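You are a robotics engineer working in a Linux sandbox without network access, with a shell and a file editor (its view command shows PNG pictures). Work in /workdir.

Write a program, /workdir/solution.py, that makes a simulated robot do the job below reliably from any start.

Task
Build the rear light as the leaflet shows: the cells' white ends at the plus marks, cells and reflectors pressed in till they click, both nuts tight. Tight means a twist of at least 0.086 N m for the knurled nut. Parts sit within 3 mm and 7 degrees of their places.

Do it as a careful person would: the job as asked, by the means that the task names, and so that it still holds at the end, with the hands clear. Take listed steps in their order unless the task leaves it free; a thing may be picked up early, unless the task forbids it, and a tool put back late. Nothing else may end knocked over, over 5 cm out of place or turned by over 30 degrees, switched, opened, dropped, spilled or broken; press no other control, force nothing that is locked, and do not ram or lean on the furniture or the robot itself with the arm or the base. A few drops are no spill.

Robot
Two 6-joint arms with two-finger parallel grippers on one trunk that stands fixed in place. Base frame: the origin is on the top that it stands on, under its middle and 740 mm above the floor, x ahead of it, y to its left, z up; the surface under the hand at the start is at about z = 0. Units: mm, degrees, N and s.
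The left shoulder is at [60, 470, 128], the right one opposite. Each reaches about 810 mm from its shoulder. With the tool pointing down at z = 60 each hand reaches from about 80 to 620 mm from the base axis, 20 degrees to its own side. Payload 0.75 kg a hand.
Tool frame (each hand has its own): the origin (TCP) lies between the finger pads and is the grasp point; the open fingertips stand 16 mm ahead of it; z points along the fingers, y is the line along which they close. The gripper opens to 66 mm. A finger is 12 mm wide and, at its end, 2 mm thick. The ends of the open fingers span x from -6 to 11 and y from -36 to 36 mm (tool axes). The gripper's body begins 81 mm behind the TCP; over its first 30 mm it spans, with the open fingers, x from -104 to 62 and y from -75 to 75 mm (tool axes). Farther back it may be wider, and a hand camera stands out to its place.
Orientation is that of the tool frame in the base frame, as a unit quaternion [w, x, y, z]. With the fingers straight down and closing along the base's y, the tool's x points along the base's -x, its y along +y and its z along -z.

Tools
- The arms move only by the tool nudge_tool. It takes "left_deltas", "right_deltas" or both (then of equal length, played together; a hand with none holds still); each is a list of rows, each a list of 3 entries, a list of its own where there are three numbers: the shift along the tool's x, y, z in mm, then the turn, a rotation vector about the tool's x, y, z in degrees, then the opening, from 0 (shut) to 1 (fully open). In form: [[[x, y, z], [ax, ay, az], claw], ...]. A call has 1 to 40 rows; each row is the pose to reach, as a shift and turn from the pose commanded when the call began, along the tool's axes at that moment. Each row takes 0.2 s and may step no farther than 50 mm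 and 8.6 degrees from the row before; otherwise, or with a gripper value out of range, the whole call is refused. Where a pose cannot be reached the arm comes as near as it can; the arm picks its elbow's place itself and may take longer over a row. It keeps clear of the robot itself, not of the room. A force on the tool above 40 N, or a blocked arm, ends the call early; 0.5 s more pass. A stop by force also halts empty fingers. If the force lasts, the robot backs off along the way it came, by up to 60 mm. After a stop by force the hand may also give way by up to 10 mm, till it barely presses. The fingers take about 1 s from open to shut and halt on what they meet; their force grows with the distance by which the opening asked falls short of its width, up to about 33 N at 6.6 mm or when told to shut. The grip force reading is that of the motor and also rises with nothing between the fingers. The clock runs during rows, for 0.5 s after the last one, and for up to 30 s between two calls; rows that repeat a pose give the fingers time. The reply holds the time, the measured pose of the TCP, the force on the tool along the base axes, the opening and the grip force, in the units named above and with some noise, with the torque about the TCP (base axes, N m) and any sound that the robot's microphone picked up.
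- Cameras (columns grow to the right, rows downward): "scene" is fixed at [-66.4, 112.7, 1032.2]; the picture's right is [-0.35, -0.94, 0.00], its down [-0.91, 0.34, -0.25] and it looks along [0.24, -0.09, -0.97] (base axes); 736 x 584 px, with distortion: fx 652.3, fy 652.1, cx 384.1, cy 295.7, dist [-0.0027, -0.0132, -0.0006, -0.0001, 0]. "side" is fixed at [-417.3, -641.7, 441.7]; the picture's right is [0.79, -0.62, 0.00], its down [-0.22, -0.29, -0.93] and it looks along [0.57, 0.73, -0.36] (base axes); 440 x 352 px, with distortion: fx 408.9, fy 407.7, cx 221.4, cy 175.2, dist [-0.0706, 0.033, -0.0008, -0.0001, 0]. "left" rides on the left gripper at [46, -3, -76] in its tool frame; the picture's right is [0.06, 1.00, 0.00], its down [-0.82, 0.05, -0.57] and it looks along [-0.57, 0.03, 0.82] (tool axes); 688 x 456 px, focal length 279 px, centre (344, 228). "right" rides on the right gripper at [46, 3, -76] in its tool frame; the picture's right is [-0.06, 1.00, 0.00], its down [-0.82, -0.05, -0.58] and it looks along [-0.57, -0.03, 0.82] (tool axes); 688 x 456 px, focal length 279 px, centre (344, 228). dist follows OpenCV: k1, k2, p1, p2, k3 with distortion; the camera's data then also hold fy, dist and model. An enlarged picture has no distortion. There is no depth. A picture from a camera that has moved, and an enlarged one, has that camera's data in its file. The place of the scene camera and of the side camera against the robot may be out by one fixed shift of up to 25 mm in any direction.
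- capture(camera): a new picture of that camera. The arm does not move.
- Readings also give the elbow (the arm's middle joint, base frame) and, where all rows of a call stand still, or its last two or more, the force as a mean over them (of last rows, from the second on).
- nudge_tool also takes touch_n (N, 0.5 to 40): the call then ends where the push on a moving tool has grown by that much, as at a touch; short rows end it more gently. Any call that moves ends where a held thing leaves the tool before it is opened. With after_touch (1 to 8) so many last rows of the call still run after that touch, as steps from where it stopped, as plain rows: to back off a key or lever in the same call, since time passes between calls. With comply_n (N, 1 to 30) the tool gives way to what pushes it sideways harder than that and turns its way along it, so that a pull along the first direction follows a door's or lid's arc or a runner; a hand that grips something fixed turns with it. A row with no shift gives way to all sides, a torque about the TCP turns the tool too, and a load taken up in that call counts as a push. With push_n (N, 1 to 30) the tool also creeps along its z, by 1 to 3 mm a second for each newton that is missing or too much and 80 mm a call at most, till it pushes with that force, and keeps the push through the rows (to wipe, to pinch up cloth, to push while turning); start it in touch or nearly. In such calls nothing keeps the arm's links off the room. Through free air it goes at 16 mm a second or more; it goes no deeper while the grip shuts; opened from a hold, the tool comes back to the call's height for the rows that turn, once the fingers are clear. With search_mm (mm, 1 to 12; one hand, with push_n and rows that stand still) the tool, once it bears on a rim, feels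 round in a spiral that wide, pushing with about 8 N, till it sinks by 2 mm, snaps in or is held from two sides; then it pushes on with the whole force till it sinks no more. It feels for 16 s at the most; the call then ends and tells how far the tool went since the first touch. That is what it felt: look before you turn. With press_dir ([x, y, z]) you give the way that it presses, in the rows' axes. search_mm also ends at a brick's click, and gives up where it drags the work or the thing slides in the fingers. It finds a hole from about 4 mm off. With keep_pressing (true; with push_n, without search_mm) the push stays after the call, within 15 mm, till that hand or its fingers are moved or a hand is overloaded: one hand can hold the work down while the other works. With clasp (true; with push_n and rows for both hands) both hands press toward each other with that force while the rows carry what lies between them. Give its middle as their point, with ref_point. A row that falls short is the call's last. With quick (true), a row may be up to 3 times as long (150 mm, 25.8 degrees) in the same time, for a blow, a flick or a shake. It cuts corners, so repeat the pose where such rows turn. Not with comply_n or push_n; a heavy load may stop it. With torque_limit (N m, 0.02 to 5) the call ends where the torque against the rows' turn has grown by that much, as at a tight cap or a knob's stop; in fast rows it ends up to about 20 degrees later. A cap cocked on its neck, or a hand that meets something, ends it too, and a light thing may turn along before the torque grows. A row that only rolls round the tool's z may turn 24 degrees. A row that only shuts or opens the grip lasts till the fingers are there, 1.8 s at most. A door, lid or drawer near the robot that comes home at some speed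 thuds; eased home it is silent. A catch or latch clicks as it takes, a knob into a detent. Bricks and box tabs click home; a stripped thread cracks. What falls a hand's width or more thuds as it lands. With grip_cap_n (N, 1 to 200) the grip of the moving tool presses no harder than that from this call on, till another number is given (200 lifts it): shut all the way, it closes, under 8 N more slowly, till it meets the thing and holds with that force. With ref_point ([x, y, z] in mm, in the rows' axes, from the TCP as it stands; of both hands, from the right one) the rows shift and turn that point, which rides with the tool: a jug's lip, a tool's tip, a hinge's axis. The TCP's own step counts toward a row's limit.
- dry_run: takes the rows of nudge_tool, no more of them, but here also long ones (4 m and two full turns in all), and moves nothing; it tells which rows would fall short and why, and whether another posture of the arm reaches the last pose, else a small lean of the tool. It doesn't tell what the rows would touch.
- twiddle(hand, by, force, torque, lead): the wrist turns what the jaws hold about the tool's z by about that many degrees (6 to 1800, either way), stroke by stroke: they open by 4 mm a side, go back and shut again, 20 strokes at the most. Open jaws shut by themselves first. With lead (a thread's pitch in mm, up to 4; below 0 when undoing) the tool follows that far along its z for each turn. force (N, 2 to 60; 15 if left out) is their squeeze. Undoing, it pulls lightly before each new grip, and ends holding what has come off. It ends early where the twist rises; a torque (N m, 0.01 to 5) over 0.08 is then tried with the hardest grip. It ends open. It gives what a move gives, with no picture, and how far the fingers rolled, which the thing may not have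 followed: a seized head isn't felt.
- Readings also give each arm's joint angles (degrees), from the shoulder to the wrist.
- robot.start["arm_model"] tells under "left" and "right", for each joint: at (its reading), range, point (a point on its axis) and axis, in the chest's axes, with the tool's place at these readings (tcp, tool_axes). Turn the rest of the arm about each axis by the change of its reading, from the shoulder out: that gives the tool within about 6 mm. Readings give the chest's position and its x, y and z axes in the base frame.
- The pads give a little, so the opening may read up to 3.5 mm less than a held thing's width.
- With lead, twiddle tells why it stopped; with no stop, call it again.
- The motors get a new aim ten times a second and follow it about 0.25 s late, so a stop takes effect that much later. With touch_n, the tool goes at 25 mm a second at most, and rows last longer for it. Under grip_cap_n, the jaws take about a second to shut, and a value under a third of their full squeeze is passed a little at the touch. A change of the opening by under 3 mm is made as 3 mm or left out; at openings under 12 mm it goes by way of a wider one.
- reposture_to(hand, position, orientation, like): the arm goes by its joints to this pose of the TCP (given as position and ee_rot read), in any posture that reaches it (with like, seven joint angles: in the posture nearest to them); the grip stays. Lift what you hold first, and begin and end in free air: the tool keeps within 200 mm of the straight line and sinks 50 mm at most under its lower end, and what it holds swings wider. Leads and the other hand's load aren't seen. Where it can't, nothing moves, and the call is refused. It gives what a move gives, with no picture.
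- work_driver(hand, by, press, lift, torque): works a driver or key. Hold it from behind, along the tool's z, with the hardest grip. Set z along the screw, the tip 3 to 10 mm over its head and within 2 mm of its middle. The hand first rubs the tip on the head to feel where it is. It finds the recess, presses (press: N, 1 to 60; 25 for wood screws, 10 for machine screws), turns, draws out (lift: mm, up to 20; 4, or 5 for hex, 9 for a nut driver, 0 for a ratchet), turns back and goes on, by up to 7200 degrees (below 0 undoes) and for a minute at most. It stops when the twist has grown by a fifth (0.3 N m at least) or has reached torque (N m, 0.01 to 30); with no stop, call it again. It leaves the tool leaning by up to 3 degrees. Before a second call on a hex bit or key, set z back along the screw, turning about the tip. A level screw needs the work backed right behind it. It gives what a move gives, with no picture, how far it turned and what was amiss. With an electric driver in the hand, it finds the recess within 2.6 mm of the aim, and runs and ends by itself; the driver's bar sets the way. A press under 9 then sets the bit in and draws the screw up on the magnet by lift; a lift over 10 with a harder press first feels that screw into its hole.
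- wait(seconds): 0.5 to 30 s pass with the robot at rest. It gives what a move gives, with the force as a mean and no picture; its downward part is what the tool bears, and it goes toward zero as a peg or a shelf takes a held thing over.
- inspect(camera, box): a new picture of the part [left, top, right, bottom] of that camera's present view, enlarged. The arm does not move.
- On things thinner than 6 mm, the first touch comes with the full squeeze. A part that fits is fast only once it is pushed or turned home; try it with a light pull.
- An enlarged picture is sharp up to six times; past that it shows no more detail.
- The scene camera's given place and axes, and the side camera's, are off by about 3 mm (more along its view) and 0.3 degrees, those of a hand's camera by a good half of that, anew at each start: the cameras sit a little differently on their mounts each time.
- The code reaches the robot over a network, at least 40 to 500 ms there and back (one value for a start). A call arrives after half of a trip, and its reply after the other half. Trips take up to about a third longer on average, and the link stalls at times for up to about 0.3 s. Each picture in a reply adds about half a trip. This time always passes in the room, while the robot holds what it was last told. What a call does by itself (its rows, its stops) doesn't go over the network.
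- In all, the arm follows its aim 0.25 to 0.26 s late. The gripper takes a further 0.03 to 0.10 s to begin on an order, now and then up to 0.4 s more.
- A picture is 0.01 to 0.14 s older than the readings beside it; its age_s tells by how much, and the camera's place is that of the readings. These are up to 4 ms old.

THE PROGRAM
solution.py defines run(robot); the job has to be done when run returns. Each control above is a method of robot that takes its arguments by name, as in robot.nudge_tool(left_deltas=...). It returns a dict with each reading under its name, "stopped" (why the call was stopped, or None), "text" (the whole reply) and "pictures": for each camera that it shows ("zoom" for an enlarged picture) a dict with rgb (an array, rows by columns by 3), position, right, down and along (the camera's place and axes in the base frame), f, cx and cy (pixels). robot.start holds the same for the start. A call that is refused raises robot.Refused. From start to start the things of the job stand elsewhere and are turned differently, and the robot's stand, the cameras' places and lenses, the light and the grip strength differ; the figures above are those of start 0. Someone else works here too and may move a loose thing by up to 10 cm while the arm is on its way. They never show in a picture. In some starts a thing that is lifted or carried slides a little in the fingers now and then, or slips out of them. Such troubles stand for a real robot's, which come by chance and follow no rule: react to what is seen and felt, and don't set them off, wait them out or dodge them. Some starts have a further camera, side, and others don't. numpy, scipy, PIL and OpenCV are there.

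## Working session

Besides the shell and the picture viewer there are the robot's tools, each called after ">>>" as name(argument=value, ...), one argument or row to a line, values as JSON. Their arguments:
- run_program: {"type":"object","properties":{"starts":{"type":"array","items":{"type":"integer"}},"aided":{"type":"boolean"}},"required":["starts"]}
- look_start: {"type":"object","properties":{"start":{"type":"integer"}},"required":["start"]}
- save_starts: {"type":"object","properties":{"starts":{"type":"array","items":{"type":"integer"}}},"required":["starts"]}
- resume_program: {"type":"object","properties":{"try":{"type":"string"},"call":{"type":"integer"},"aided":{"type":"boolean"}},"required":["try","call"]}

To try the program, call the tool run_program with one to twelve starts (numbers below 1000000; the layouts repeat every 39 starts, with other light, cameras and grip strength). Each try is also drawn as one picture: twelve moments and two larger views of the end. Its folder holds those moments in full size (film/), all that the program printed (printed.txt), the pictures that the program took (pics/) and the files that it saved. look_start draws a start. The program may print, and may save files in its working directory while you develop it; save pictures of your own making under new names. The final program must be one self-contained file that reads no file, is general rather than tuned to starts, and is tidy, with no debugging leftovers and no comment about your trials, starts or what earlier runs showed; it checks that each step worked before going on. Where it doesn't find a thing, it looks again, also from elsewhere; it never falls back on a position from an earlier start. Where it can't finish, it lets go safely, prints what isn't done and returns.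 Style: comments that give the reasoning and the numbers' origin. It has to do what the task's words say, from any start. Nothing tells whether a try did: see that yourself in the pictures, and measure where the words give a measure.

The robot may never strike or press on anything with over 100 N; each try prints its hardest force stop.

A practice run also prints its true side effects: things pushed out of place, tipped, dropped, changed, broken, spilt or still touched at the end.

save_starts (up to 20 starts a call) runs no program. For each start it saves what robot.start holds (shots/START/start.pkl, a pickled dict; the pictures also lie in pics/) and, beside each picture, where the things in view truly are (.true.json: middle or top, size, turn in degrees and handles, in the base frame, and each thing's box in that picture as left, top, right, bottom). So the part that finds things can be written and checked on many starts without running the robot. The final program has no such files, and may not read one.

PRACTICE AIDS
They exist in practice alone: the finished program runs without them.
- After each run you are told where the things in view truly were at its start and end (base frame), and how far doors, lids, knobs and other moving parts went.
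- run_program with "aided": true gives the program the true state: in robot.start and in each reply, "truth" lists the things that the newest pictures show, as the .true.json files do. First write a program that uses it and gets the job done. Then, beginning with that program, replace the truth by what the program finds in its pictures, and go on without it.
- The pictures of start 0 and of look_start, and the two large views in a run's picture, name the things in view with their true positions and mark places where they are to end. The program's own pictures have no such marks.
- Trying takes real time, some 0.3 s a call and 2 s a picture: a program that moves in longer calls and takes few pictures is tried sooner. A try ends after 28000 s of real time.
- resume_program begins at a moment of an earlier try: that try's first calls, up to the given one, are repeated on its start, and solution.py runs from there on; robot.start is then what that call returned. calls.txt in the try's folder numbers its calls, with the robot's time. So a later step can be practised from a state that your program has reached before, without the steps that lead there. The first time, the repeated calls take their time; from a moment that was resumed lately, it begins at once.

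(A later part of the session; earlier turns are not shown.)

```bash
cd /workdir && cat src/e_scene.py src/f_plan.py
```

```text
# ----------------------------------------------------------------------------------------
# Finding the things on the table.
# ----------------------------------------------------------------------------------------
class Kind:
    """A sort of thing. It looks the same after a turn by period (0: after any turn)."""

    def __init__(self, name, shape, period, count=1, rest=0.0, near=None):
        self.name, self.shape, self.period, self.count, self.rest = name, shape, period, count, rest
        self.near = near or shape                                # its shape in enlarged pictures from a hand
        self.size = np.linalg.norm(shape.points[:, :2], axis=1).max()
        self.top = max(centre[2] + half[2] for centre, half in shape.boxes)
        self.pitch = float(np.clip(self.size / 16, 1, 4))        # mm a pixel, for sliding it over the table
        steps = max(1, round(period * DEG * self.size / (2.5 * self.pitch)))
        self.yaws = np.arange(steps) * period / steps


HOLDER = Kind("holder", holder_shape(), 360)
TRAY = Kind("tray", tray_shape(), 180)
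LEAFLET = Kind("leaflet", leaflet_shape(), 360)
BOARD = Kind("diode board", board_shape(), 360)
CUP = Kind("mirror cup", cup_shape(), 0, near=cup_shape(True))
CELL = Kind("cell", cell_shape(), 360, 2, rest=7.0)
COVER = Kind("cover", cover_shape(), 180)
NUT = Kind("knurled nut", nut_shape(), 0, 2, near=nut_shape(True))
REFLECTOR = Kind("reflector", reflector_shape(), 180, 2, near=reflector_shape(True))
ROBOT = Kind("robot", robot_shape(), 0)
LEAFLET.yaws = np.arange(-40, 41, 2)                             # it faces the robot
TABLE = np.array([[-70, -550], [630, 490]])                      # what the hands reach of the top


def stitched(whole, tiles):
    """One sharp view out of enlarged parts of a picture, each brought to the whole's brightness."""
    f = float(np.median([tile.f for tile in tiles]))
    corners = np.array([(np.array([[0, 0], tile.size]) - tile.centre) * f / tile.f for tile in tiles])
    centre = -corners[:, 0].min(0)
    size = tuple(np.ceil(corners[:, 1].max(0) + centre).astype(int))
    rgb, clear = np.zeros((*size[::-1], 3), np.uint8), np.zeros(size[::-1], np.uint8)
    for tile in tiles:
        grid = np.stack(np.meshgrid(*(np.arange(4, n, 8.0) for n in tile.size)), -1)
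        rays = np.dstack([(grid - tile.centre) / tile.f, np.ones(grid.shape[:2])]) * 100
        gain = whole.colours(whole.project(rays)).mean((0, 1)) / tile.colours(grid).mean((0, 1))
        warp = np.c_[np.eye(2) * f / tile.f, centre - tile.centre * f / tile.f]
        inside = cv2.warpAffine(np.pad(tile.clear[2:-2, 2:-2], 2), warp, size) > 0
        rgb[inside] = np.clip(cv2.warpAffine(tile.rgb, warp, size, flags=cv2.INTER_CUBIC)[inside] * gain, 0, 255)
        clear[inside] = 1
    right, down, along, position = whole.pose[:3].T
    view = View(dict(rgb=rgb, f=f, cx=centre[0], cy=centre[1], right=right, down=down, along=along, position=position))
    view.clear = clear
    return view


def scene_view(robot):
    """The table in the scene camera, enlarged piece by piece to about 0.6 mm a pixel."""
    whole = View(robot.capture(camera="scene")["pictures"]["scene"])
    x, y = np.meshgrid(*(np.arange(low, high + 1, 20) for low, high in TABLE.T))
    points = carry(inverse(whole.pose), np.c_[x.ravel(), y.ravel(), np.zeros(x.size)])
    pixels = whole.project(points)
    pixels = pixels[whole.shows(pixels, 0)]
    size = np.round(whole.size / np.clip(np.median(points[:, 2]) / whole.f / 0.6, 2, 5))
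    low, high = pixels.min(0), pixels.max(0)
    count = np.ceil((high - low - 8) / (size - 8)).astype(int)
    tiles = []
    for left in np.linspace(low[0], high[0] - size[0], count[0]):
        for top in np.linspace(low[1], high[1] - size[1], count[1]):
            corner = np.floor([left, top])
            if ((pixels > corner + 4) & (pixels < corner + size - 4)).all(1).sum() > 8:
                box = [int(v) for v in (*corner, *(corner + size))]
                tiles.append(View(robot.inspect(camera="scene", box=box)["pictures"]["zoom"]))
    return stitched(whole, tiles)


def resting_freedom(kind, T, shift, yaw, height, tilt):
    """The twists of a thing that lies at T (camera's frame). A cell may lean on the tray."""
    if kind is CELL:
        return freedom(T, (shift, shift, height + 2), (0, tilt + 6, yaw), T[:3, 3])
    return freedom(T, (shift, shift, height), (tilt, tilt, yaw if kind.period else 0), T[:3, 3])


class Thing:
    def __init__(self, kind, T, quality=1.0):
        self.kind, self.pose, self.quality = kind, T, quality

    def distance(self, points):
        return self.kind.shape.distance(carry(inverse(self.pose), points))

    def covers(self, point, eye):
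        """Whether the point lies in this thing, or behind it as seen from eye."""
        point, eye = carry(inverse(self.pose), [point, eye])
        shape = self.kind.shape
        return shape.distance(point[None])[0] < 1 or shape.hides(point[None], eye, 0)[0]


def occluders(things, camera):
    return [(thing.kind.shape, inverse(camera) @ thing.pose) for thing in things]


def find(kind, view, camera, known=(), area=TABLE, level=0.0, height=1.0, tries=5):
    """Things of this kind that lie in an area, at a level give or take height, and apart from the known
    ones. The best come first."""
    half = max(0.09 * camera[2, 3], 40)      # the slant of the view changes little over such a square
    counts = np.ceil((area[1] - area[0]) / (2 * half)).astype(int)
    likely, tilt = [], 5 if level else 0.4   # off the table a thing may lie askew
    for cell in np.ndindex(*counts):
        middle = area[0] + (np.array(cell) + 0.5) * (area[1] - area[0]) / counts
        likely += likely_poses(kind.shape, level + kind.rest, kind.yaws, kind.pitch, view, camera, middle, half)
    found = []
    for score, T in sorted(likely, key=lambda pair: -pair[0]):
        middle = np.r_[T[:2, 3], level + 10]
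        if any(norm(T[:2, 3] - other.pose[:2, 3]) < 0.5 * kind.size for other in found) or any(
                thing.covers(middle, camera[:3, 3]) for thing in known if thing.kind is not TRAY):
            continue
        fits = []
        for yaw in (0, 180) if kind in (HOLDER, BOARD) else (0,):        # these two look much alike both ways
            seen = inverse(camera) @ T @ pose(yaw=yaw)
            fits.append(search(kind.shape, seen, [view], resting_freedom(kind, seen, 1.5 * kind.pitch, 4, height, tilt)))
        fit = max(fits, key=lambda fit: fit.count)
        shown = kind.shape.seen_from(inverse(fit.pose)[:3, 3])[4]
        share = min(fit.share, 1.3 * fit.count / max(shown.sum(), len(shown) / 3))
        found.append(Thing(kind, camera @ fit.pose, (share + score) / 2 * (fit.strain < 7)))
        if len(found) == tries:
            break
    apart = []
    for thing in sorted(found, key=lambda thing: -thing.quality):
        if all(other.distance(thing.pose[None, :3, 3])[0] > 4 for other in apart):
            apart.append(thing)
    return apart


# ----------------------------------------------------------------------------------------
# Planning: how to take a part so that it can be put in, clear of everything else.
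# ----------------------------------------------------------------------------------------
class Grip:
    """How a sort of part is handled.

    across, width: the axis that the fingers close along (None: any) and the part's width there.
    tips, squeeze: the fingertips' height in the part's frame, and their force.
    slides, lifts: other places for the fingers, to the side and upward.
    entry: the height over its seat at which the part meets pegs, studs or rims.
    stop: the most that it stays over its seat once it has passed them and is set down lightly.
    """

    def __init__(self, across, width, tips, squeeze, slides, lifts, entry, stop):
        self.across, self.width, self.tips, self.squeeze = across, width, tips, squeeze
        self.slides, self.lifts, self.entry, self.stop = slides, lifts, entry, stop


# The tips stay 1.5 mm off the table and 2 mm over the frames on the cover.
GRIPS = {
    BOARD: Grip(EY, 34, 1.5, 20, (0, 6, -6, 12, -12), (0, 2.5), PEG_Z - FLOOR_Z, 3),
    CUP: Grip(None, 24, 1.8, 12, (0,), (0, 3, 5.5), 5.5, 2.5),
    CELL: Grip(EY, 14, -4, 33, (0, 4, -4, 8, -8), (0, 2), 10.5, 6.5),
    COVER: Grip(EX, 58, 3, 33, (0, 8, -8, 16, -16), (0, 5, 10.5), STUD_Z - WALL_Z - COVER_TOP + 3, 3),
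    NUT: Grip(None, 18, 3, 15, (0,), (0, 3), STUD_Z - WALL_Z - COVER_TOP, 7),
    REFLECTOR: Grip(EX, 44, 4.2, 33, (0, 4, -4), (0, 1.5), FRAME_TOP - COVER_TOP, 3.5),
}
LEANS = (0, 8, -8, 16, -16, 24, -24, 32, -32)            # of the hand, about the line that the fingers close along
BODY = body_points()
PADS = np.array([2, 0, TIP_Z - 4])           # where the fingers bear on a part


def clearance(T, openings, things):
    """The least room round the fingers at these openings; the gripper's body needs 8 mm more."""
    fingers, body = carry(T, np.vstack([finger_points(o) for o in openings])), carry(T, BODY)
    room = min(10.0, body[:, 2].min() - 8)   # over the table
    for thing in things:
        away = thing.distance(T[None, :3, 3])[0]
        if away < 130:
            room = min(room, thing.distance(fingers).min())
        if away < 200:
            room = min(room, thing.distance(body).min() - 8)
    return room


def tightness(room):
    return math.inf if room < 0.4 else 3.0 * max(0, 3 - room) ** 2


def grasps(part):
    """(cost, tool pose) for the ways to close the fingers on the part, the plainest first."""
    grip, found = GRIPS[part.kind], []
    turns = np.arange(0, 360, 15) if grip.across is None else heading(grip.across) + np.array([-90, 90])
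    for yaw, lean, slide, lift in itertools.product(turns, LEANS, grip.slides, grip.lifts):
        R = turn(EZ * yaw) @ DOWN @ turn(EY * lean)
        corners = np.array([[-1.2, 0, TIP_Z], [8.5, 0, TIP_Z]]) @ R.T
        place = np.r_[(turn(EZ * yaw) @ EX * slide - R @ PADS)[:2], grip.tips + lift - corners[:, 2].min()]
        for roll in (0, 12, -12) if part.kind is CELL else (0,):
            T = part.pose @ pose(R=turn(EX * roll)) @ pose(place, R)
            cost = 0.15 * abs(lean) + 0.1 * angle_between(T[:3, 2], -EZ) + 0.3 * abs(slide) + 0.6 * lift
            found.append((cost, T))
    return sorted(found, key=lambda pair: pair[0])


def alike(kind):
    """Turns that leave the part looking the same."""
    if kind is CELL:
        return [pose(R=turn(EX * roll)) for roll in range(-20, 21, 4)]
    return [pose(yaw=yaw) for yaw in np.arange(0, 360, kind.period or 15)]


def best_placing(arm, kind, held, seat, things):
    """(cost, tool pose) to bring a part, at held in the tool's frame, to its seat."""
    best, width = (math.inf, None), GRIPS[kind].width
    options = []
    for twin in alike(kind):
        T = seat @ twin @ inverse(held)
        turning = abs(wrap(heading(T[:3, 1]) - heading(arm.tool[:3, 1])))
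        options.append((arm.effort(T) + 0.15 * angle_between(T[:3, 2], -EZ) + 0.002 * turning, T))
    for cost, T in sorted(options, key=lambda pair: pair[0]):
        if cost < best[0] and arm.effort(raised(T, max(25, STUD_Z + 12 - seat[2, 3]))) < math.inf:
            cost += tightness(clearance(raised(T, 1), [width + 4], things))
            best = min(best, (cost, T), key=lambda pair: pair[0])
    return best


class Plan:
    def __init__(self, cost=math.inf, arm=None, grasp=None, opening=None):
        self.cost, self.arm, self.grasp, self.opening = cost, arm, grasp, opening


def best_grasp(arms, part, things, seat=None, allowed=lambda arm, T: True):
    """The cheapest way to take the part, and to put it on its seat too if one is given."""
    best, width, placings = Plan(), GRIPS[part.kind].width, {}
    for base, T in grasps(part):
        if base >= best.cost:
            break
        for arm in arms:
            cost = base + arm.effort(T)
            if cost >= best.cost or arm.effort(raised(T, 35)) == math.inf:
                continue
            if carry(T, finger_points(width + 10))[:, 2].min() < 0.8:
                continue
            # 5 mm of air on each side of the part where there is room for it, else 2.5.
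            extra, opening = min((tightness(clearance(T, [width, o], things)) + 0.4 * (width + 10 - o), o)
                                 for o in (min(width + 10, FULL_OPENING), width + 5))
            cost += extra
            if seat is not None and cost < best.cost:
                held = inverse(T) @ part.pose
                key = arm.name, tuple(np.round(held[:3, 2:] if part.kind.period == 0 else held[:3], 2).ravel())
                if key not in placings:
                    placings[key] = best_placing(arm, part.kind, held, seat, things)[0]
                cost += placings[key]
            if cost < best.cost and allowed(arm, T):
                best = Plan(cost, arm, T, opening)
    return best
```

```bash
cd /workdir && cat src/b_vision.py
```

```text
# ----------------------------------------------------------------------------------------
# Vision: a thing's pose is found by laying its known edges onto the edges in a picture.
# ----------------------------------------------------------------------------------------
# A tone is a mix of log R, G, B that is higher on a thing than beside it. Steps in it do not
# depend on exposure or colour cast. ANY takes a step of either sign.
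ANY, LIGHT, DARK, RED, GREEN, TEAL, YELLOW, BLUE, PALE = range(9)
TONES = np.array([[0, 0, 0], [.33, .34, .33], [-.33, -.34, -.33], [1, -.7, -.3], [-.6, 1, -.4],
                  [-1, .6, .4], [.4, .6, -1], [-.5, -1.5, 2], [.2, 0, .8]], np.float32)
OUTLINE, MARK, FLANK = range(3)


class View:
    """One picture with its lens and the camera's pose as read."""

    def __init__(self, picture, hidden=()):
        self.rgb = np.asarray(picture["rgb"])
        self.f, self.centre = float(picture["f"]), np.array([picture["cx"], picture["cy"]])
        self.dist = np.array(picture.get("dist", [0] * 5), float)
        self.fy = float(picture.get("fy", self.f))
        u, _, vt = np.linalg.svd(np.array([picture[k] for k in ("right", "down", "along")], float).T)
        self.pose = pose(picture["position"], u @ vt)
        self.size = np.array(self.rgb.shape[1::-1])
        self.smooth = cv2.GaussianBlur(self.rgb.astype(np.float32), (0, 0), 0.7)
        self.clear = np.ones(self.rgb.shape[:2], np.uint8)
        for outline in hidden:
            cv2.fillPoly(self.clear, [np.round(self.project(outline)).astype(np.int32)], 0)

    def project(self, points):
        """Pixels of points given in the camera's frame."""
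        n = points[..., :2] / np.maximum(points[..., 2:], 1.0)
        if self.dist.any():
            r2 = np.minimum((n * n).sum(-1, keepdims=True), 1.5)
            n = n * (1 + self.dist[0] * r2 + self.dist[1] * r2 * r2)
        return n * [self.f, self.fy] + self.centre

    def shows(self, pixels, margin=3):
        inside = ((pixels >= margin) & (pixels < self.size - 1 - margin)).all(-1)
        at = np.clip(np.round(pixels), 0, self.size - 1).astype(int)
        return inside & (self.clear[at[..., 1], at[..., 0]] > 0)

    def colours(self, pixels):
        flat = pixels.reshape(len(pixels), -1, 2).astype(np.float32)
        found = cv2.remap(self.smooth, flat, None, cv2.INTER_LINEAR, borderMode=cv2.BORDER_REPLICATE)
        return found.reshape(pixels.shape[:-1] + (3,))


class Shape:
    """Points along a thing's edges, and boxes that stand for its bulk.

    An OUTLINE point lies on a rounded edge between two faces and counts while just one of them
    faces the camera. A MARK is a border on one face. A FLANK lies on a cylinder's axis and
    stands for one of its two sides. Each has the direction that leads off the thing.
    """

    def __init__(self, rough=0.2):
        self.points = np.zeros((0, 15))     # place, tangent, two normals, radius, kind, tone
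        self.boxes = []
        self.rough = rough                  # how far the true edges may stray from these

    def add(self, places, tangent, first, second, radius, kind, tone):
        rows = np.zeros((len(places), 15))
        rows[:, :3], rows[:, 3:6], rows[:, 6:9], rows[:, 9:12] = places, tangent, first, second
        rows[:, 12:] = radius, kind, tone
        self.points = np.vstack([self.points, rows])

    def line(self, a, b, first, second, kind, tone, radius=0.0, count=None):
        a, b = np.array(a, float), np.array(b, float)
        count = count or int(np.clip(round(norm(b - a) / 1.5), 2, 36))
        along = (np.arange(count)[:, None] + 0.8) / (count + 0.6)
        self.add(a + along * (b - a), unit(b - a), first, second, radius, kind, tone)

    def ring(self, centre, size, face, kind, tone, radius=0.0, count=40, hole=False):
        a = unit(np.cross(face, EY))
        t = (np.arange(count)[:, None] + 0.5) * 2 * math.pi / count
        out = np.cos(t) * a + np.sin(t) * np.cross(face, a)
        self.add(np.array(centre) + out * (size - radius) - face * radius, np.cross(face, out), face,
                 -out if hole else out, radius, kind, tone)

    def flanks(self, a, b, size, tone, count=None):
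        for side in (EX, -EX):
            self.line(a, b, side, side, FLANK, tone, size, count)

    def border(self, corners, z, kind, tone, radius=0.0, face=EZ, count=None):
        """The sides of a level polygon whose corners run anticlockwise."""
        corners = np.c_[corners, np.full(len(corners), z)]
        for a, b in zip(corners, np.roll(corners, -1, 0)):
            out = unit(np.cross(b - a, EZ))
            inward = (out + face) * radius
            self.line(a - inward, b - inward, face, out, kind, tone, radius, count)

    def band(self, corners, z, tone, count):
        """The lower end of a colour on the sides of an upright prism."""
        corners = np.c_[corners, np.full(len(corners), z)]
        for a, b in zip(corners, np.roll(corners, -1, 0)):
            self.line(a, b, unit(np.cross(b - a, EZ)), -EZ, MARK, tone, count=count)

    def uprights(self, half_x, half_y, low, high, tone, radius, count):
        for x, y in rectangle(0, 0, half_x - radius, half_y - radius):
            self.line((x, y, low), (x, y, high), np.sign(x) * EX, np.sign(y) * EY, OUTLINE, tone, radius, count)

    def solid(self, centre, half_x, half_y, low, high):
        self.boxes.append((np.array([centre[0], centre[1], (low + high) / 2]),
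                           np.array([half_x, half_y, (high - low) / 2])))

    def round_solid(self, centre, size, low, high):
        for a in (20, 45, 70):
            self.solid(centre, size * math.cos(a * DEG), size * math.sin(a * DEG), low, high)

    def distance(self, points):
        """From each point to the nearest box; below zero inside."""
        centres, halves = np.transpose(self.boxes, (1, 0, 2))
        beyond = np.abs(points[:, None] - centres) - halves
        return (np.linalg.norm(np.maximum(beyond, 0), axis=2) + np.minimum(beyond.max(2), 0)).min(1)

    def hides(self, points, eye, margin):
        """Which of the points lie behind this shape's boxes, grown by margin, as seen from eye."""
        hidden = np.zeros(len(points), bool)
        ray = eye - points
        ray[np.abs(ray) < 1e-6] = 1e-6
        for centre, half in self.boxes:
            a, b = (centre - half - margin - points) / ray, (centre + half + margin - points) / ray
            enter, leave = np.minimum(a, b).max(1), np.maximum(a, b).min(1)
            hidden |= (enter < leave) & (enter > 0) & (enter < 1)
        return hidden

    def seen_from(self, eye):
        """Places, tangents, outward directions and tones of all points, and which of them show."""
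        P = self.points
        kind, first, second = P[:, 13], P[:, 6:9], P[:, 9:12]
        sight = unit(eye - P[:, :3])
        a, b = (sight * first).sum(1), (sight * second).sum(1)
        across = unit(np.cross(P[:, 3:6], sight))
        lean = np.where((kind == MARK)[:, None], second, first + second)
        sign = np.where(kind == FLANK, first[:, 0], np.sign((across * lean).sum(1)))
        out = across * sign[:, None]
        places = P[:, :3] + out * P[:, 12:13]
        shown = np.where(kind == MARK, a > 0.15, (kind == FLANK) | (a * b < 0))
        return places, P[:, 3:6], out, P[:, 14].astype(int), shown & ~self.hides(places, eye, 0.2)


def rectangle(x, y, half_x, half_y):
    return np.array([[1, 1], [-1, 1], [-1, -1], [1, -1]]) * [half_x, half_y] + [x, y]


def visible_edges(shape, T, view, others=()):
    """Edge points of the shape, at T in the camera's frame, that the view should show."""
    places, tangents, out, tones, shown = shape.seen_from(inverse(T)[:3, 3])
    points = carry(T, places)
    for other, where in others:
        back = inverse(where)
        within = carry(back, points)
        shown &= other.distance(within) > -0.7
        for margin in (0.8, -0.7):           # the second is for points that touch the other thing
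            shown &= ~other.hides(within, back[:3, 3], margin)
    pixels = view.project(points)
    shown &= view.shows(pixels) & (points[:, 2] > 20)
    index = np.flatnonzero(shown)
    points, pixels = points[index], pixels[index]
    along = unit(view.project(points + 0.1 * tangents[index] @ T[:3, :3].T) - pixels)
    normals = along[:, ::-1] * [1, -1]
    outward = view.project(points + 0.1 * out[index] @ T[:3, :3].T) - pixels
    normals *= np.where((normals * outward).sum(1, keepdims=True) < 0, -1, 1)
    return places[index], pixels, normals, tones[index], index


def edge_profiles(view, pixels, normals, tones, reach):
    """How much each place within reach pixels across an edge looks like it (0 to 1), and the step."""
    steps = np.arange(-reach - 2, reach + 3)[None, :, None, None]
    beside = np.array([-1.5, 0, 1.5])[None, None, :, None]
    n = normals[:, None, None, :]
    rgb = view.colours(pixels[:, None, None, :] + n * steps + n[..., ::-1] * [1, -1] * beside).mean(2)
    size = np.linalg.norm(rgb[:, :-2] - rgb[:, 2:], axis=2)
    log = np.log(rgb + 20)                   # the 20 keeps the grain in dark places small
    drop = log[:, :-2] - log[:, 2:]
    signed = np.einsum("nkc,nc->nk", drop, TONES[tones])
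    signed = np.where((tones == ANY)[:, None], np.linalg.norm(drop, axis=2) * 0.6, signed)
    signed = np.maximum(signed - 0.02, 0)
    return signed / (signed + 0.12), size


def find_edges(view, pixels, normals, tones, reach):
    """For each point, the offset of the best edge along its normal and that edge's quality."""
    quality, size = edge_profiles(view, pixels, normals, tones, reach)
    before, here, after = size[:, :-2], size[:, 1:-1], size[:, 2:]
    offsets = np.arange(-reach, reach + 1)
    score = quality[:, 1:-1] * ((here >= before) & (here > after))
    best = (score * np.exp(-0.7 * (offsets / reach) ** 2)).argmax(1)
    at = np.arange(len(best)), best
    fine = 0.5 * (before[at] - after[at]) / np.minimum(before[at] - 2 * here[at] + after[at], -1e-6)
    return offsets[best] + np.clip(fine, -0.5, 0.5), score[at]


def freedom(frame, shifts, turns, origin):
    """Twists (columns) of a thing at origin when frame shifts and turns along its own axes by these sizes."""
    R, lever = frame[:3, :3], origin - frame[:3, 3]
    columns = [np.r_[R[:, k] * s, 0, 0, 0] for k, s in enumerate(shifts) if s]
    columns += [np.r_[np.cross(R[:, k], lever) * s * DEG, R[:, k] * s] for k, s in enumerate(turns) if s]
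    return np.array(columns).T


def pixel_slopes(view, T, places, normals):
    """Pixels along each normal per unit of a twist of T."""
    points = carry(T, places)
    z = points[:, 2:]
    slope = np.c_[normals, -(normals * points[:, :2] / z).sum(1)] * view.f / z
    return np.c_[slope, np.cross(points - T[:3, 3], slope) * DEG]


class Fit:
    """A pose in the camera's frame with its covariance, the share and number of edge points that
    agree with it, and how many standard deviations it lies from what was expected."""

    def __init__(self, T, share=0.0, count=0, strain=0.0, information=0.0):
        self.pose, self.share, self.count, self.strain = T, share, count, strain
        # Neighbouring points err alike, so they count for a quarter each.
        self.covariance = np.linalg.inv(information / 4 + np.eye(6) * 1e-4)


def refine(shape, T, views, free, others=(), reach=6, start=None):
    """Gauss-Newton on the edges; free holds the twists, of one standard deviation each, that T may take."""
    z = np.zeros(free.shape[1]) if start is None else np.array(start, float)
    fit, slack = Fit(T), max(1.2, shape.rough * views[0].f / max(T[2, 3], 50))      # in pixels
    for width in (reach, reach, reach * 0.6, reach * 0.4, 0, 0):
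        width = int(max(width, slack + 1))
        now = displaced(T, free @ z)
        slopes, offsets, weights = [], [], []
        for view in views:
            places, pixels, normals, tones, _ = visible_edges(shape, now, view, others)
            if len(places):
                offset, quality = find_edges(view, pixels, normals, tones, width)
                slopes.append(pixel_slopes(view, now, places, normals))
                offsets.append(offset)
                weights.append(quality)
        if sum(map(len, offsets)) < 8:
            return Fit(T)
        slopes, e, quality = np.vstack(slopes), np.concatenate(offsets), np.concatenate(weights)
        J, step = slopes @ free, np.zeros_like(z)
        for scale in np.geomspace(width * 0.5, max(width * 0.15, slack / 2), 5):
            w = quality / (1 + ((e - J @ step) / scale) ** 2) ** 2 / max(scale, 1.0) ** 2
            H = J.T @ (J * w[:, None]) + np.eye(len(z))
            step = np.linalg.solve(H, J.T @ (w * e) - z)
        z += step
        agree = (np.abs(e - J @ step) < slack) & (quality > 0.25)
        fit = Fit(displaced(T, free @ z), agree.mean(), int(agree.sum()), norm(z), slopes.T @ (slopes * w[:, None]))
    return fit


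def gradients(rgb, width):
    """The fall of log colour over so many pixels, to the right and downward."""
    log = cv2.GaussianBlur(np.log(rgb + 20), (0, 0), width * 0.4)
    return cv2.Sobel(log, -1, 1, 0, scale=-width / 8), cv2.Sobel(log, -1, 0, 1, scale=-width / 8)


def likeness(drop, tone):
    """From -1 to 1: how much a fall of log colour is like an edge of this tone."""
    signed = np.linalg.norm(drop, axis=-1) * 0.6 if tone == ANY else drop @ TONES[tone]
    return signed / (np.abs(signed) + 0.12)


def search(shape, T, views, free, others=(), keep=4):
    """Like refine, but from afar: slides the edges over the first view and refines the best matches."""
    view = views[0]
    places, pixels, normals, tones, _ = visible_edges(shape, T, view, others)
    if len(places) < 8:
        return Fit(T)
    every = max(1, len(places) // 130)
    places, pixels, normals, tones = places[::every], pixels[::every], normals[::every], tones[::every]
    moves = np.concatenate([pixel_slopes(view, T, places, np.tile(n, (len(places), 1))) @ free
                            for n in np.eye(2)])
    _, spread, axes = np.linalg.svd(moves / math.sqrt(len(places)), full_matrices=False)
    if spread[0] < 2.0:
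        return refine(shape, T, views, free, others)
    # A grid out to 2.7 standard deviations along the directions that move the edges most.
    pitch = 3.0
    while np.prod(2 * np.floor(2.7 * spread / pitch) + 1) > 30000:
        pitch *= 1.15
    ranges = [np.arange(-(2.7 * s // pitch), 2.7 * s // pitch + 1) * pitch / max(s, 1e-6) for s in spread]
    grid = np.stack(np.meshgrid(*ranges), -1).reshape(-1, len(spread))
    grid = grid[np.linalg.norm(grid, axis=1) < 3.2] @ axes
    shifted = (moves @ grid.T).reshape(2, len(places), -1) + pixels.T[:, :, None]
    x, y = (np.clip(np.round(shifted[k]), 0, view.size[k] - 1).astype(int) for k in (0, 1))
    window = np.s_[y.min():y.max() + 1, x.min():x.max() + 1]
    (gx, gy), clear = gradients(view.smooth[window], pitch), view.clear[window]
    x, y, score = x - x.min(), y - y.min(), np.zeros(len(grid))
    for i, (n, tone) in enumerate(zip(normals, tones)):
        score += likeness(gx[y[i], x[i]] * n[0] + gy[y[i], x[i]] * n[1], tone) * clear[y[i], x[i]]
    score = score / len(places) - 0.006 * (grid ** 2).sum(1)
    fits = []
    for _ in range(keep):
        best = score.argmax()
        if score[best] < 0:
            break
        fits.append(refine(shape, T, views, free, others, max(6, 1.5 * pitch), grid[best]))
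        score[np.linalg.norm((grid - grid[best]) @ axes.T * spread, axis=1) < 1.7 * pitch] = -1
    return max(fits, key=lambda fit: fit.share * fit.count * (fit.strain < 7), default=Fit(T))


def from_above(view, camera, centre, half, pitch):
    """A square of a level plane, as a camera at the same point would show it looking straight down."""
    count = 2 * math.ceil(half / pitch) + 1
    fine = math.ceil(pitch)
    steps = (np.arange(count * fine) - (count * fine - 1) / 2) * pitch / fine
    points = carry(inverse(camera), centre + steps[None, :, None] * EX - steps[:, None, None] * EY)
    pixels = view.project(points)
    rgb = cv2.resize(view.colours(pixels), (count, count), interpolation=cv2.INTER_AREA)
    eye = camera[:3, 3] - centre
    flat = View(dict(rgb=rgb, f=eye[2] / pitch, cx=count // 2 + eye[0] / pitch, cy=count // 2 - eye[1] / pitch,
                     position=camera[:3, 3], right=EX, down=-EY, along=-EZ))
    shown = (view.shows(pixels) & (points[..., 2] > 20))[::fine, ::fine]
    return flat, cv2.erode(shown.astype(np.uint8), np.ones((3, 3)))


def likely_poses(shape, height, yaws, pitch, view, camera, middle, half):
    """Slides the shape, standing at this height, over a square of the table. Gives (score, pose) pairs."""
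    size = np.linalg.norm(shape.points[:, :2], axis=1).max()
    centre = np.array([*middle, (shape.points[:, 2].max() + shape.points[:, 2].min()) / 2 + height])
    flat, shown = from_above(view, camera, centre, half + 1.2 * size + 20, pitch)
    if not shown.any():
        return []
    gx, gy = (g * shown[..., None] for g in gradients(flat.rgb, 2.0))
    n, maps, scores = math.ceil(half / pitch), {}, []
    for yaw in yaws:
        T = inverse(flat.pose) @ pose((*middle, height), yaw=yaw)
        _, pixels, normals, tones, _ = visible_edges(shape, T, flat)
        every = max(1, len(pixels) // 60)
        pixels = np.clip(np.round(pixels[::every]), n, len(shown) - n - 1).astype(int)
        total = np.zeros((2 * n + 1, 2 * n + 1), np.float32)
        for (x, y), normal, tone in zip(pixels, normals[::every], tones[::every]):
            key = tone, round(heading(normal) / 22.5) % 16
            if key not in maps:
                maps[key] = likeness(gx * math.cos(key[1] * 22.5 * DEG) + gy * math.sin(key[1] * 22.5 * DEG), tone)
            total += maps[key][y - n:y + n + 1, x - n:x + n + 1]
        scores.append(total / max(len(pixels), 1))
    best, turned = np.max(scores, 0), np.argmax(scores, 0)
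    peaks = (best == cv2.dilate(best, np.ones((7, 7)))) & (best > 0.15)
    return [(best[i, j], pose((middle[0] + (j - n) * pitch, middle[1] - (i - n) * pitch, height), yaw=yaws[turned[i, j]]))
            for i, j in zip(*np.nonzero(peaks))]
```

```bash
cd /workdir && cat src/c_shapes.py; cat dev/dbg.py; cat dev/sum.sh; cat dev/res.py; ls
```

```text
# ----------------------------------------------------------------------------------------
# The things. All sizes were measured in enlarged camera pictures. The holder's frame stands on
# the table under the middle of the housing, x toward the plus marks and y along its length.
# A part's frame lies in the middle of its underside, a cell's in the middle of its axis.
# ----------------------------------------------------------------------------------------
PLATE_Z, FLOOR_Z, WALL_Z, PEG_Z, STUD_Z = 13.8, 30.0, 37.9, 41.8, 66.5
BOARD_TOP, COVER_TOP, FRAME_TOP = 8.6, 19.1, 21.1
CELL_Y, STUD_Y, FRAME_Y = 38.0, 61.0, 33.0
PLATE = (55, 105)                            # half the width and the length of the holder's plate
TIP_Z = 16.2                                 # the fingertips, ahead of the TCP


def hexagon(x, y, size):
    t = np.arange(6) * 60 * DEG
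    return np.c_[x + size * np.cos(t), y + size * np.sin(t)]


def holder_shape():
    shape = Shape()
    shape.border(rectangle(0, 0, *PLATE), PLATE_Z, OUTLINE, BLUE, 1.2, count=30)
    shape.border(rectangle(0, 0, 29, 72), WALL_Z, OUTLINE, DARK, 0.5, count=24)
    shape.solid((0, 0), *PLATE, 0, 12.5)
    shape.solid((0, 0), 29, 72, PLATE_Z, 28)
    a, w = 3.3, 1.14
    plus = np.array([(a, -w), (a, w), (w, w), (w, a), (-w, a), (-w, w), (-a, w), (-a, -w), (-w, -w),
                     (-w, -a), (w, -a), (w, -w)])
    for s in (1, -1):
        for t in (1, -1):                    # bolts, cell clips and contact tabs
            shape.border(hexagon(44 * t, 94 * s, 5.75), 18, OUTLINE, LIGHT, 0.3, count=3)
            shape.solid((44 * t, 94 * s), 4.5, 4.5, PLATE_Z, 17.3)
            for u in (9.1, -9.1):
                shape.solid((19.5 * t, CELL_Y * s + u), 3, 1.5, 28, 39.3)
            shape.solid((26 * t, CELL_Y * s), 0.5, 5, 28, 42.3)
        shape.solid((28 * s, 0), 1, 72, 28, WALL_Z)
        shape.solid((0, 71 * s), 29, 1, 28, WALL_Z)
        # The label under each cell, with its minus and plus marks.
        shape.border(rectangle(0, CELL_Y * s, 17.08, 4.65), 32.5, MARK, LIGHT, count=12)
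        shape.border(rectangle(-13.1, CELL_Y * s, 0.85, 2.73), 32.5, MARK, DARK, count=2)
        shape.border(plus + [13.3, CELL_Y * s], 32.5, MARK, RED, count=1)
        # The clamp at each end, the stud with its boss, and the peg for the board.
        shape.border(rectangle(0, 80.15 * s, 11.6, 7.55), 33, OUTLINE, LIGHT, 0.4, count=8)
        shape.solid((0, 80.15 * s), 11.3, 7.2, PLATE_Z, 32.3)
        shape.solid((0, 80.15 * s), 4.5, 4.5, 33, 36)
        shape.flanks((0, STUD_Y * s, 44), (0, STUD_Y * s, 65), 2.5, ANY, count=12)
        shape.ring((0, STUD_Y * s, STUD_Z), 1.5, EZ, OUTLINE, ANY, count=10)
        shape.solid((0, STUD_Y * s), 2.5, 2.5, 28, STUD_Z)
        shape.solid((0, STUD_Y * s), 5, 5, 28, 36.8)
        shape.flanks((16, 11 * s, 32), (16, 11 * s, 39), 2, DARK, count=5)
        shape.solid((16, 11 * s), 2, 2, 28, PEG_Z)
    return shape


def tray_shape():
    shape = Shape()
    shape.border(rectangle(0, 0, 34, 50), 6, OUTLINE, RED, count=20)
    shape.band(rectangle(0, 0, 34, 50), 0, RED, 20)
    shape.solid((0, 0), 34, 50, 0, 6)
    for x in (20, -20):                      # the nubs that keep a cell from rolling
        for y in (-31.7, -16.3, 16.3, 31.7):
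            shape.solid((x, y), 3, 1.5, 6, 9.5)
    return shape


def leaflet_shape():
    """The lower part of the leaflet's card. Its frame lies in the middle of the foot, x away from the robot."""
    shape = Shape()
    slope = np.array([math.sin(35 * DEG), 0, math.cos(35 * DEG)])
    face = np.cross(slope, EY)
    shape.line((0, -210, 2), (0, 210, 2), face, -slope, MARK, PALE, count=36)
    for s in (1, -1):
        shape.line((0, 210 * s, 2), slope * 90 + (0, 210 * s, 2), face, s * EY, MARK, PALE, count=12)
    for z in range(0, 270, 15):
        shape.solid((0.35 * z + 105, 0), 95 - 0.35 * z, 209, z, z + 15)
    return shape


def robot_shape():
    """The mast, which leans backward, and the arms' feet, about the base frame's origin."""
    shape = Shape()
    for size, top in ((52, 42), (44, 62), (34, 95)):
        shape.round_solid((0, 0), size, 0, top)
    for z in range(95, 400, 30):
        shape.solid((-0.35 * (z - 80), 0), 25, 20, z, z + 30)
    for s in (1, -1):
        shape.round_solid((60, 470 * s), 108, 0, 22)
        shape.round_solid((60, 470 * s), 66, 0, 160)
    shape.points = np.zeros((1, 15))
    return shape


def board_shape():
    shape = Shape()
    outline = rectangle(0, 0, 23, 17)
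    shape.border(outline, BOARD_TOP, OUTLINE, GREEN, 0.35, count=20)
    shape.band(outline, 7.6, GREEN, 20)
    shape.border(outline, 0, OUTLINE, ANY, 0.4, -EZ, count=8)
    for s in (1, -1):
        shape.ring((16, 11 * s, BOARD_TOP), 2.9, EZ, OUTLINE, ANY, count=16, hole=True)
        shape.ring((16, 11 * s, 7.6), 2.6, EZ, MARK, GREEN, count=12, hole=True)
    shape.ring((0, 0, BOARD_TOP), 4.45, -EZ, OUTLINE, PALE, count=20)
    shape.ring((0, 0, 12.6), 4.45, EZ, OUTLINE, PALE, count=20)
    shape.border(rectangle(-18.3, 9.2, 2.5, 4), 9.9, OUTLINE, DARK, count=4)
    shape.border(rectangle(-18.3, -10, 2.5, 3), 9.9, OUTLINE, DARK, count=4)
    shape.solid((0, 0), 23, 17, 0, 7.5)
    shape.solid((0, 0), 3.2, 3.2, 7.5, 14)
    return shape


def cup_shape(near=False):
    """The cup is a mirror: its sides look like the table, and its rim is pale but for a gripper near it."""
    shape = Shape()
    shape.ring((0, 0, 10.5), 12.1, EZ, MARK, ANY if near else PALE, count=64)
    if near:
        shape.ring((0, 0, 10.5), 11, EZ, MARK, ANY, count=56)
    shape.ring((0, 0, 0), 12.1, -EZ, OUTLINE, ANY, count=16)
    shape.round_solid((0, 0), 11.6, 0, 10.2)
    return shape


def cell_shape():
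    """The white end lies toward x; its nub stands out to x = 25."""
    shape = Shape()
    shape.flanks(-23.5 * EX, 11 * EX, 7.13, TEAL, 24)
    shape.flanks(12.5 * EX, 22.5 * EX, 7.16, PALE, 8)
    shape.ring(-25.15 * EX, 7.13, -EX, OUTLINE, TEAL, 0.8, 30)
    shape.ring(23.9 * EX, 7.16, EX, OUTLINE, PALE, 0.85, 30)
    t = (np.arange(30)[:, None] + 0.5) * 12 * DEG
    out = np.cos(t) * EY + np.sin(t) * EZ
    shape.add(11.9 * EX + 7.16 * out, np.cross(EX, out), out, EX, 0, MARK, TEAL)
    for a in (20, 45, 70):
        shape.solid((-0.9, 0), 23.7, 6.6 * math.cos(a * DEG), -6.6 * math.sin(a * DEG), 6.6 * math.sin(a * DEG))
    return shape


def cover_shape():
    shape = Shape()
    outline = rectangle(0, 0, 29.05, 72)
    shape.border(outline, 19.3, OUTLINE, RED, 0.4, count=30)
    shape.border(outline, 0, OUTLINE, RED, 0.3, -EZ, count=30)
    shape.uprights(29.05, 72, 1, 19, RED, 0.4, 8)
    shape.ring((0, 0, 19.3), 12.5, EZ, MARK, ANY, count=24)
    for s in (1, -1):
        shape.ring((0, STUD_Y * s, 19.3), 3.1, EZ, OUTLINE, ANY, count=20, hole=True)
        shape.border(rectangle(0, FRAME_Y * s, 24.4, 17.2), FRAME_TOP, OUTLINE, ANY, count=8)
        shape.border(rectangle(0, FRAME_Y * s, 22.8, 15.3)[::-1], FRAME_TOP, OUTLINE, ANY, count=8)
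    shape.solid((0, 0), 29, 72, 0, COVER_TOP)
    return shape


def nut_shape(near=False):
    """On the table it is yellow with a dark hole; on the cover it mirrors the red, and the stud shines."""
    shape, tone = Shape(rough=0.45), ANY if near else YELLOW      # rough with its knurling
    shape.ring((0, 0, 11), 8.8, EZ, OUTLINE, tone, count=48)
    shape.ring((0, 0, 0), 8.8, -EZ, OUTLINE, tone, count=40)
    shape.flanks(0.5 * EZ, 10.5 * EZ, 9.0, tone, 10)
    shape.ring((0, 0, 11), 2.85, EZ, MARK, ANY if near else LIGHT, count=30, hole=True)
    shape.round_solid((0, 0), 8.5, 0, 10.7)
    return shape


def reflector_shape(near=False):
    """Over the red cover its outline has no colour of its own, and the frame hides its foot."""
    shape, tone = Shape(), ANY if near else RED
    outline = rectangle(0, 0, 21.66, 14.17)
    shape.border(outline, 10, OUTLINE, tone, 0.8, count=20)
    shape.band(outline, 4, RED, 20)
    shape.uprights(21.66, 14.17, 4.5, 9.3, tone, 0.6, 4)
    if not near:
        shape.border(rectangle(0, 0, 22, 14.5), 0, OUTLINE, DARK, 0.5, -EZ, count=12)
    shape.solid((0, 0), 21.6, 14.1, 0, 10)
    return shape


def fingers_shape(opening):
    """The edges of both fingers that face the hand camera, in the tool's frame."""
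    shape = Shape()
    for s in (1, -1):
        def at(x, y, z):
            return x, s * (opening / 2 + y), z
        shape.line(at(8.5, 0.05, TIP_Z), at(-1.2, 0.05, TIP_Z), -EZ, -s * EY, MARK, DARK, count=10)
        shape.line(at(-1.2, 0.05, TIP_Z), at(-15.7, 3.9, -25), -EZ, -EX, MARK, DARK, count=24)
        shape.line(at(8.5, 1.65, TIP_Z), at(15.3, 18.4, -20), -EZ, EZ, MARK, DARK, count=24)
    return shape


def finger_outlines(opening):
    """What the fingers hide from the hand camera, with a margin of about 1 mm."""
    outline = np.array([(10, -0.8, 17.5), (10, 2.8, 17.5), (17, 19.5, -20), (24, 30, -42), (24, 90, -42),
                        (-60, 90, -42), (-75, 4, -45), (-17, 2.6, -25), (-2.2, -0.8, TIP_Z)])
    return [(outline + [0, opening / 2, 0]) * [1, s, 1] for s in (1, -1)]


@functools.cache
def finger_points(opening):
    """Points all over the outside of both fingers, up to 60 mm behind their tips."""
    points = []
    for up in (0, 3, 6, 10, 14, 19, 24, 30, 36, 44, 52, 60):
        thick = 1.8 + 0.463 * min(up, 45)
        for x in np.linspace(-1.2 - 0.35 * up, 8.5 + 0.19 * up, 4 + up // 8):
            points += [(x, s * (opening / 2 + y), TIP_Z - up) for s in (1, -1) for y in (0.3, thick)]
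    return np.array(points)


def body_points():
    """The gripper's body and its camera, by the figures in the robot's description."""
    x, y = np.meshgrid(np.linspace(-104, 62, 8), np.linspace(-75, 75, 7))
    box = [np.c_[x.ravel(), y.ravel(), np.full(x.size, z)] for z in (-81, -115)]
    camera = [(x, y, z) for x, z in ((30, -78), (66, -58), (82, -80)) for y in (-22, 0, 22)]
    return np.vstack(box + [camera])


# ---------------- development only ----------------
import pickle, time, builtins, traceback
np.set_printoptions(linewidth=200, suppress=True, precision=2)
DBG = dict(n=0, save=True, verbose=1, calls=0, keep=True, log=[], t0=time.time())
KINDS = {k.name: k for k in (HOLDER, TRAY, LEAFLET, ROBOT, *PARTS)}
class Proxy:
    def __init__(self, robot): self._r = robot; self.start = robot.start; self.Refused = robot.Refused
    def __getattr__(self, name):
        f = getattr(self._r, name)
        def call(**kw):
            r = f(**kw); DBG["calls"] += 1
            if "truth" in r: DBG["truth"] = r["truth"]
            if name == "dry_run" and "every row" not in r["text"] and DBG["verbose"] > 1: print("   dry", r["text"][:200])
            return r
        return call
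def overlay(shape, T, view, others=()):
    img = (255 * (view.rgb[:, :, ::-1] / 255.) ** .7).astype(np.uint8)
    img[view.clear == 0, 2] = np.maximum(img[view.clear == 0, 2], 60)
    places, pixels, normals, tones, _ = visible_edges(shape, T, view, others)
    if len(places):
        o, q = find_edges(view, pixels, normals, tones, 2)
        for p, a, b in zip(pixels, o, q):
            cv2.circle(img, tuple(np.round(p * 8).astype(int)), 8, (0, 255, 0) if abs(a) < 1.2 and b > .25 else (255, 0, 255), -1, cv2.LINE_AA, 3)
    return img
_search = search
def search(shape, T, views, free, others=(), keep=4):
    fit = _search(shape, T, views, free, others, keep)
    import sys
    who = sys._getframe(1).f_code.co_name
    if who == "sight": who = sys._getframe(2).f_code.co_name
    if who != "find":
        name = next((k.name.split()[-1] for k in (HOLDER, *PARTS) if k.shape is shape or k.near is shape), "other")
        DBG["n"] += 1
        if DBG["verbose"]: print(f"   [{DBG['n']}] {who} {name} share {fit.share:.2f} n {fit.count} strain {fit.strain:.1f} moved {gap(fit.pose, T)}")
        if DBG["save"]:
            img = overlay(shape, fit.pose, views[0], others)
            cv2.putText(img, f"{DBG['n']} {who} {name} {fit.share:.2f}", (4, 30), 0, .6, (0, 255, 255), 1)
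            cv2.imwrite(f"fit{DBG['n']:03d}.jpg", img)
            v = views[0]
            if DBG.get("keep"): pickle.dump(dict(n=DBG["n"], who=who, name=name, pose=fit.pose, prior=T, free=free, share=fit.share, f=v.f, centre=v.centre, cam=v.pose, png=cv2.imencode(".png", np.dstack([v.rgb, v.clear]))[1], others=[(o.boxes, w) for o, w in others], opening=DBG.get("opening"), boxes=list(shape.boxes)), open(f"fit{DBG['n']:03d}.pkl", "wb"))
    return fit
_read = Arm.read
def read(self, reply):
    _read(self, reply); DBG["opening"] = self.opening; DBG["t"] = reply.get("time")
    extra = [l for l in reply.get("text", "").split("\n") if l and not l.startswith(("left_", "right_", "time", "chest", "left joints allow", "right joints allow", "stops so far"))]
    if reply is not self.robot.start and (extra or reply.get("stopped")): print("   t", reply["time"], "call", DBG["calls"], "REPLY", " / ".join(extra)[:300] or reply.get("stopped"))
    if hasattr(self, "command"): DBG["log"].append((DBG["calls"], self.name, self.in_step, self.command.copy(), self.q.copy(), self.force.copy(), np.array(reply[self.name + "_torque"]), self.opening))
Arm.read = read
_come = Arm.come_down
def come_down(self, T, point, tolerance, tries=6):
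    n = DBG["calls"]; ok = _come(self, T, point, tolerance, tries)
    print(f"   come_down {ok} calls {DBG['calls'] - n} miss", np.array(self.miss(T, point)))
    return ok
Arm.come_down = come_down
def rel(T):
    g = inverse(DBG["job"].holder.pose) @ T
    return np.r_[g[:3, 3], g[:2, 2] / DEG, heading(g[:3, 0])]
_send = Arm.send
def send(self, *a, **kw):
    import sys
    f = sys._getframe(1)
    _send(self, *a, **kw)
    if f.f_code.co_name == "lower" and DBG["verbose"]:
        T = inverse(DBG["job"].holder.pose) @ self.tool @ (self.held if self.load else pose(TIP_Z * EZ, DOWN))
        print(f"      lower d {f.f_locals['depth']:.1f} push {f.f_locals['push']}:", "part" if self.load else "tips", T[:3, 3], "tilt", T[:2, 2] / DEG, "yaw %.1f" % heading(T[:3, 0]), "F", self.force, "open", self.opening)
Arm.send = send
def dump(job, tag):
    things = job.things + [a.load for a in job.arms if a.load and a.load not in job.things]
    ix = lambda t: None if t is None else next(i for i, x in enumerate(things) if x is t)
    st = dict(calls=DBG["calls"], n=DBG["n"], things=[(t.kind.name, t.pose, t.quality) for t in things], fixed=list(map(ix, job.fixed)), fitted=list(map(ix, job.fitted)), loose=list(map(ix, job.loose)),
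              holder=ix(job.holder), scene_camera=job.scene_camera, busy=job.busy and job.busy.name, surveyed=job.surveyed, missed=job.missed,
              seats={k.name: [(ix(s.base), s.place[:3, 3], ix(s.part), s.clicked, s.done) for s in v] for k, v in job.seats.items()},
              arms=[dict(cal=a.calibration.__dict__, load=ix(a.load), **{k: getattr(a, k) for k in ("mount", "offsets", "held", "command", "in_step", "claw", "learnt_lag", "q", "opening", "force")}) for a in job.arms])
    pickle.dump(st, open(f"state{DBG['calls']:04d}.pkl", "wb"))
    pickle.dump(DBG["log"], open("log.pkl", "wb"))
def restore(job, path):
    st = pickle.load(open(path, "rb")); DBG["calls"] = st["calls"]; DBG["n"] = st["n"]
    things = [Thing(KINDS[k], T, q) for k, T, q in st["things"]]; get = lambda i: None if i is None else things[i]
    job.fixed, job.fitted, job.loose = ([things[i] for i in st[k]] for k in ("fixed", "fitted", "loose"))
    job.holder, job.scene_camera, job.surveyed, job.missed = get(st["holder"]), st["scene_camera"], st["surveyed"], st["missed"]
    for k, v in st["seats"].items():
        job.seats[KINDS[k]] = []
        for base, place, part, clicked, done in v:
            s = Seat(KINDS[k], things[base], place); s.part, s.clicked, s.done = get(part), clicked, done; job.seats[KINDS[k]].append(s)
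    for a, d in zip(job.arms, st["arms"]):
        a.calibration.__dict__.update(d.pop("cal")); a.load = get(d.pop("load")); a.__dict__.update(d)
        a.lens = View(job.robot.capture(camera=a.name)["pictures"][a.name])
        if a.name == st["busy"]: job.busy = a
def traced(cls, name, save=False, after=None):
    f = getattr(cls, name)
    def g(self, *a, **kw):
        what = " ".join(x.kind.name + (str(x.pose[:2, 3].round()) if hasattr(x, "pose") else "") if hasattr(x, "kind") else x.name for x in a if hasattr(x, "kind") or hasattr(x, "name"))
        print(f"== {name} {what} | call {DBG['calls']} t {DBG.get('t')} real {time.time() - DBG['t0']:.0f}")
        if save and self.holder: dump(self, name)
        r = f(self, *a, **kw)
        if after: after(self, r, *a)
        return r
    setattr(cls, name, g)
traced(Job, "step", True); traced(Job, "put_in", True); traced(Job, "make_fast", True); traced(Job, "set_aside"); traced(Job, "press_home"); traced(Job, "tighten"); traced(Job, "screw", after=lambda job, r, *a: print("   turned", r)); traced(Job, "recover"); traced(Workplace, "sweep"); traced(Workplace, "calibrate")
traced(Job, "take", after=lambda job, arm, *a: print("   held", arm.name, arm.held[:3, 3], "lean", round(angle_between(arm.tool[:3, 2], -EZ)), "open", arm.opening))
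traced(Job, "inspect_seat", after=lambda job, r, seat: print("   seat", rel(seat.part.pose), "offset", np.array(seat.offset()), *[(t["centre"], t["yaw"], t["tilt"]) for t in DBG.get("truth", []) if seat.kind.name in t["name"] and norm(np.array(t["centre"][:2]) - seat.pose[:2, 3]) < 25]))
traced(Workplace, "survey", after=lambda job, r: print("   ", [(t.kind.name[:8], t.pose[:3, 3].round().tolist(), round(float(t.quality), 2)) for t in job.things[1:]]))
_init = Job.__init__
def init(self, robot):
    _init(self, robot); DBG["job"] = self
    if DBG.get("resume"): restore(self, DBG["resume"])
Job.__init__ = init
_run = run
def run(robot):
    try: _run(Proxy(robot))
    finally:
        pickle.dump(DBG["log"], open("log.pkl", "wb")); print("END calls", DBG["calls"], "real", round(time.time() - DBG["t0"]))
#!/bin/sh
# the unusual lines of a run
for d in "$@"; do echo "#### $d"; grep -n "trying again\|giving up\|not done\|REPLY\|== survey\|== sweep\|== set_aside\|come_down False\|Traceback\|Error\|^END" runs/$d/printed.txt | grep -v "heard: snap$\|torque grew" | cut -c1-190; done
DBG["resume"] = "/workdir/runs/023_start1/state0440.pkl"
b.sh
dev
pics
runs
shots
solution.py
src
src_old3
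src_old4
src_old5
src_old6
src_old7
start0
```

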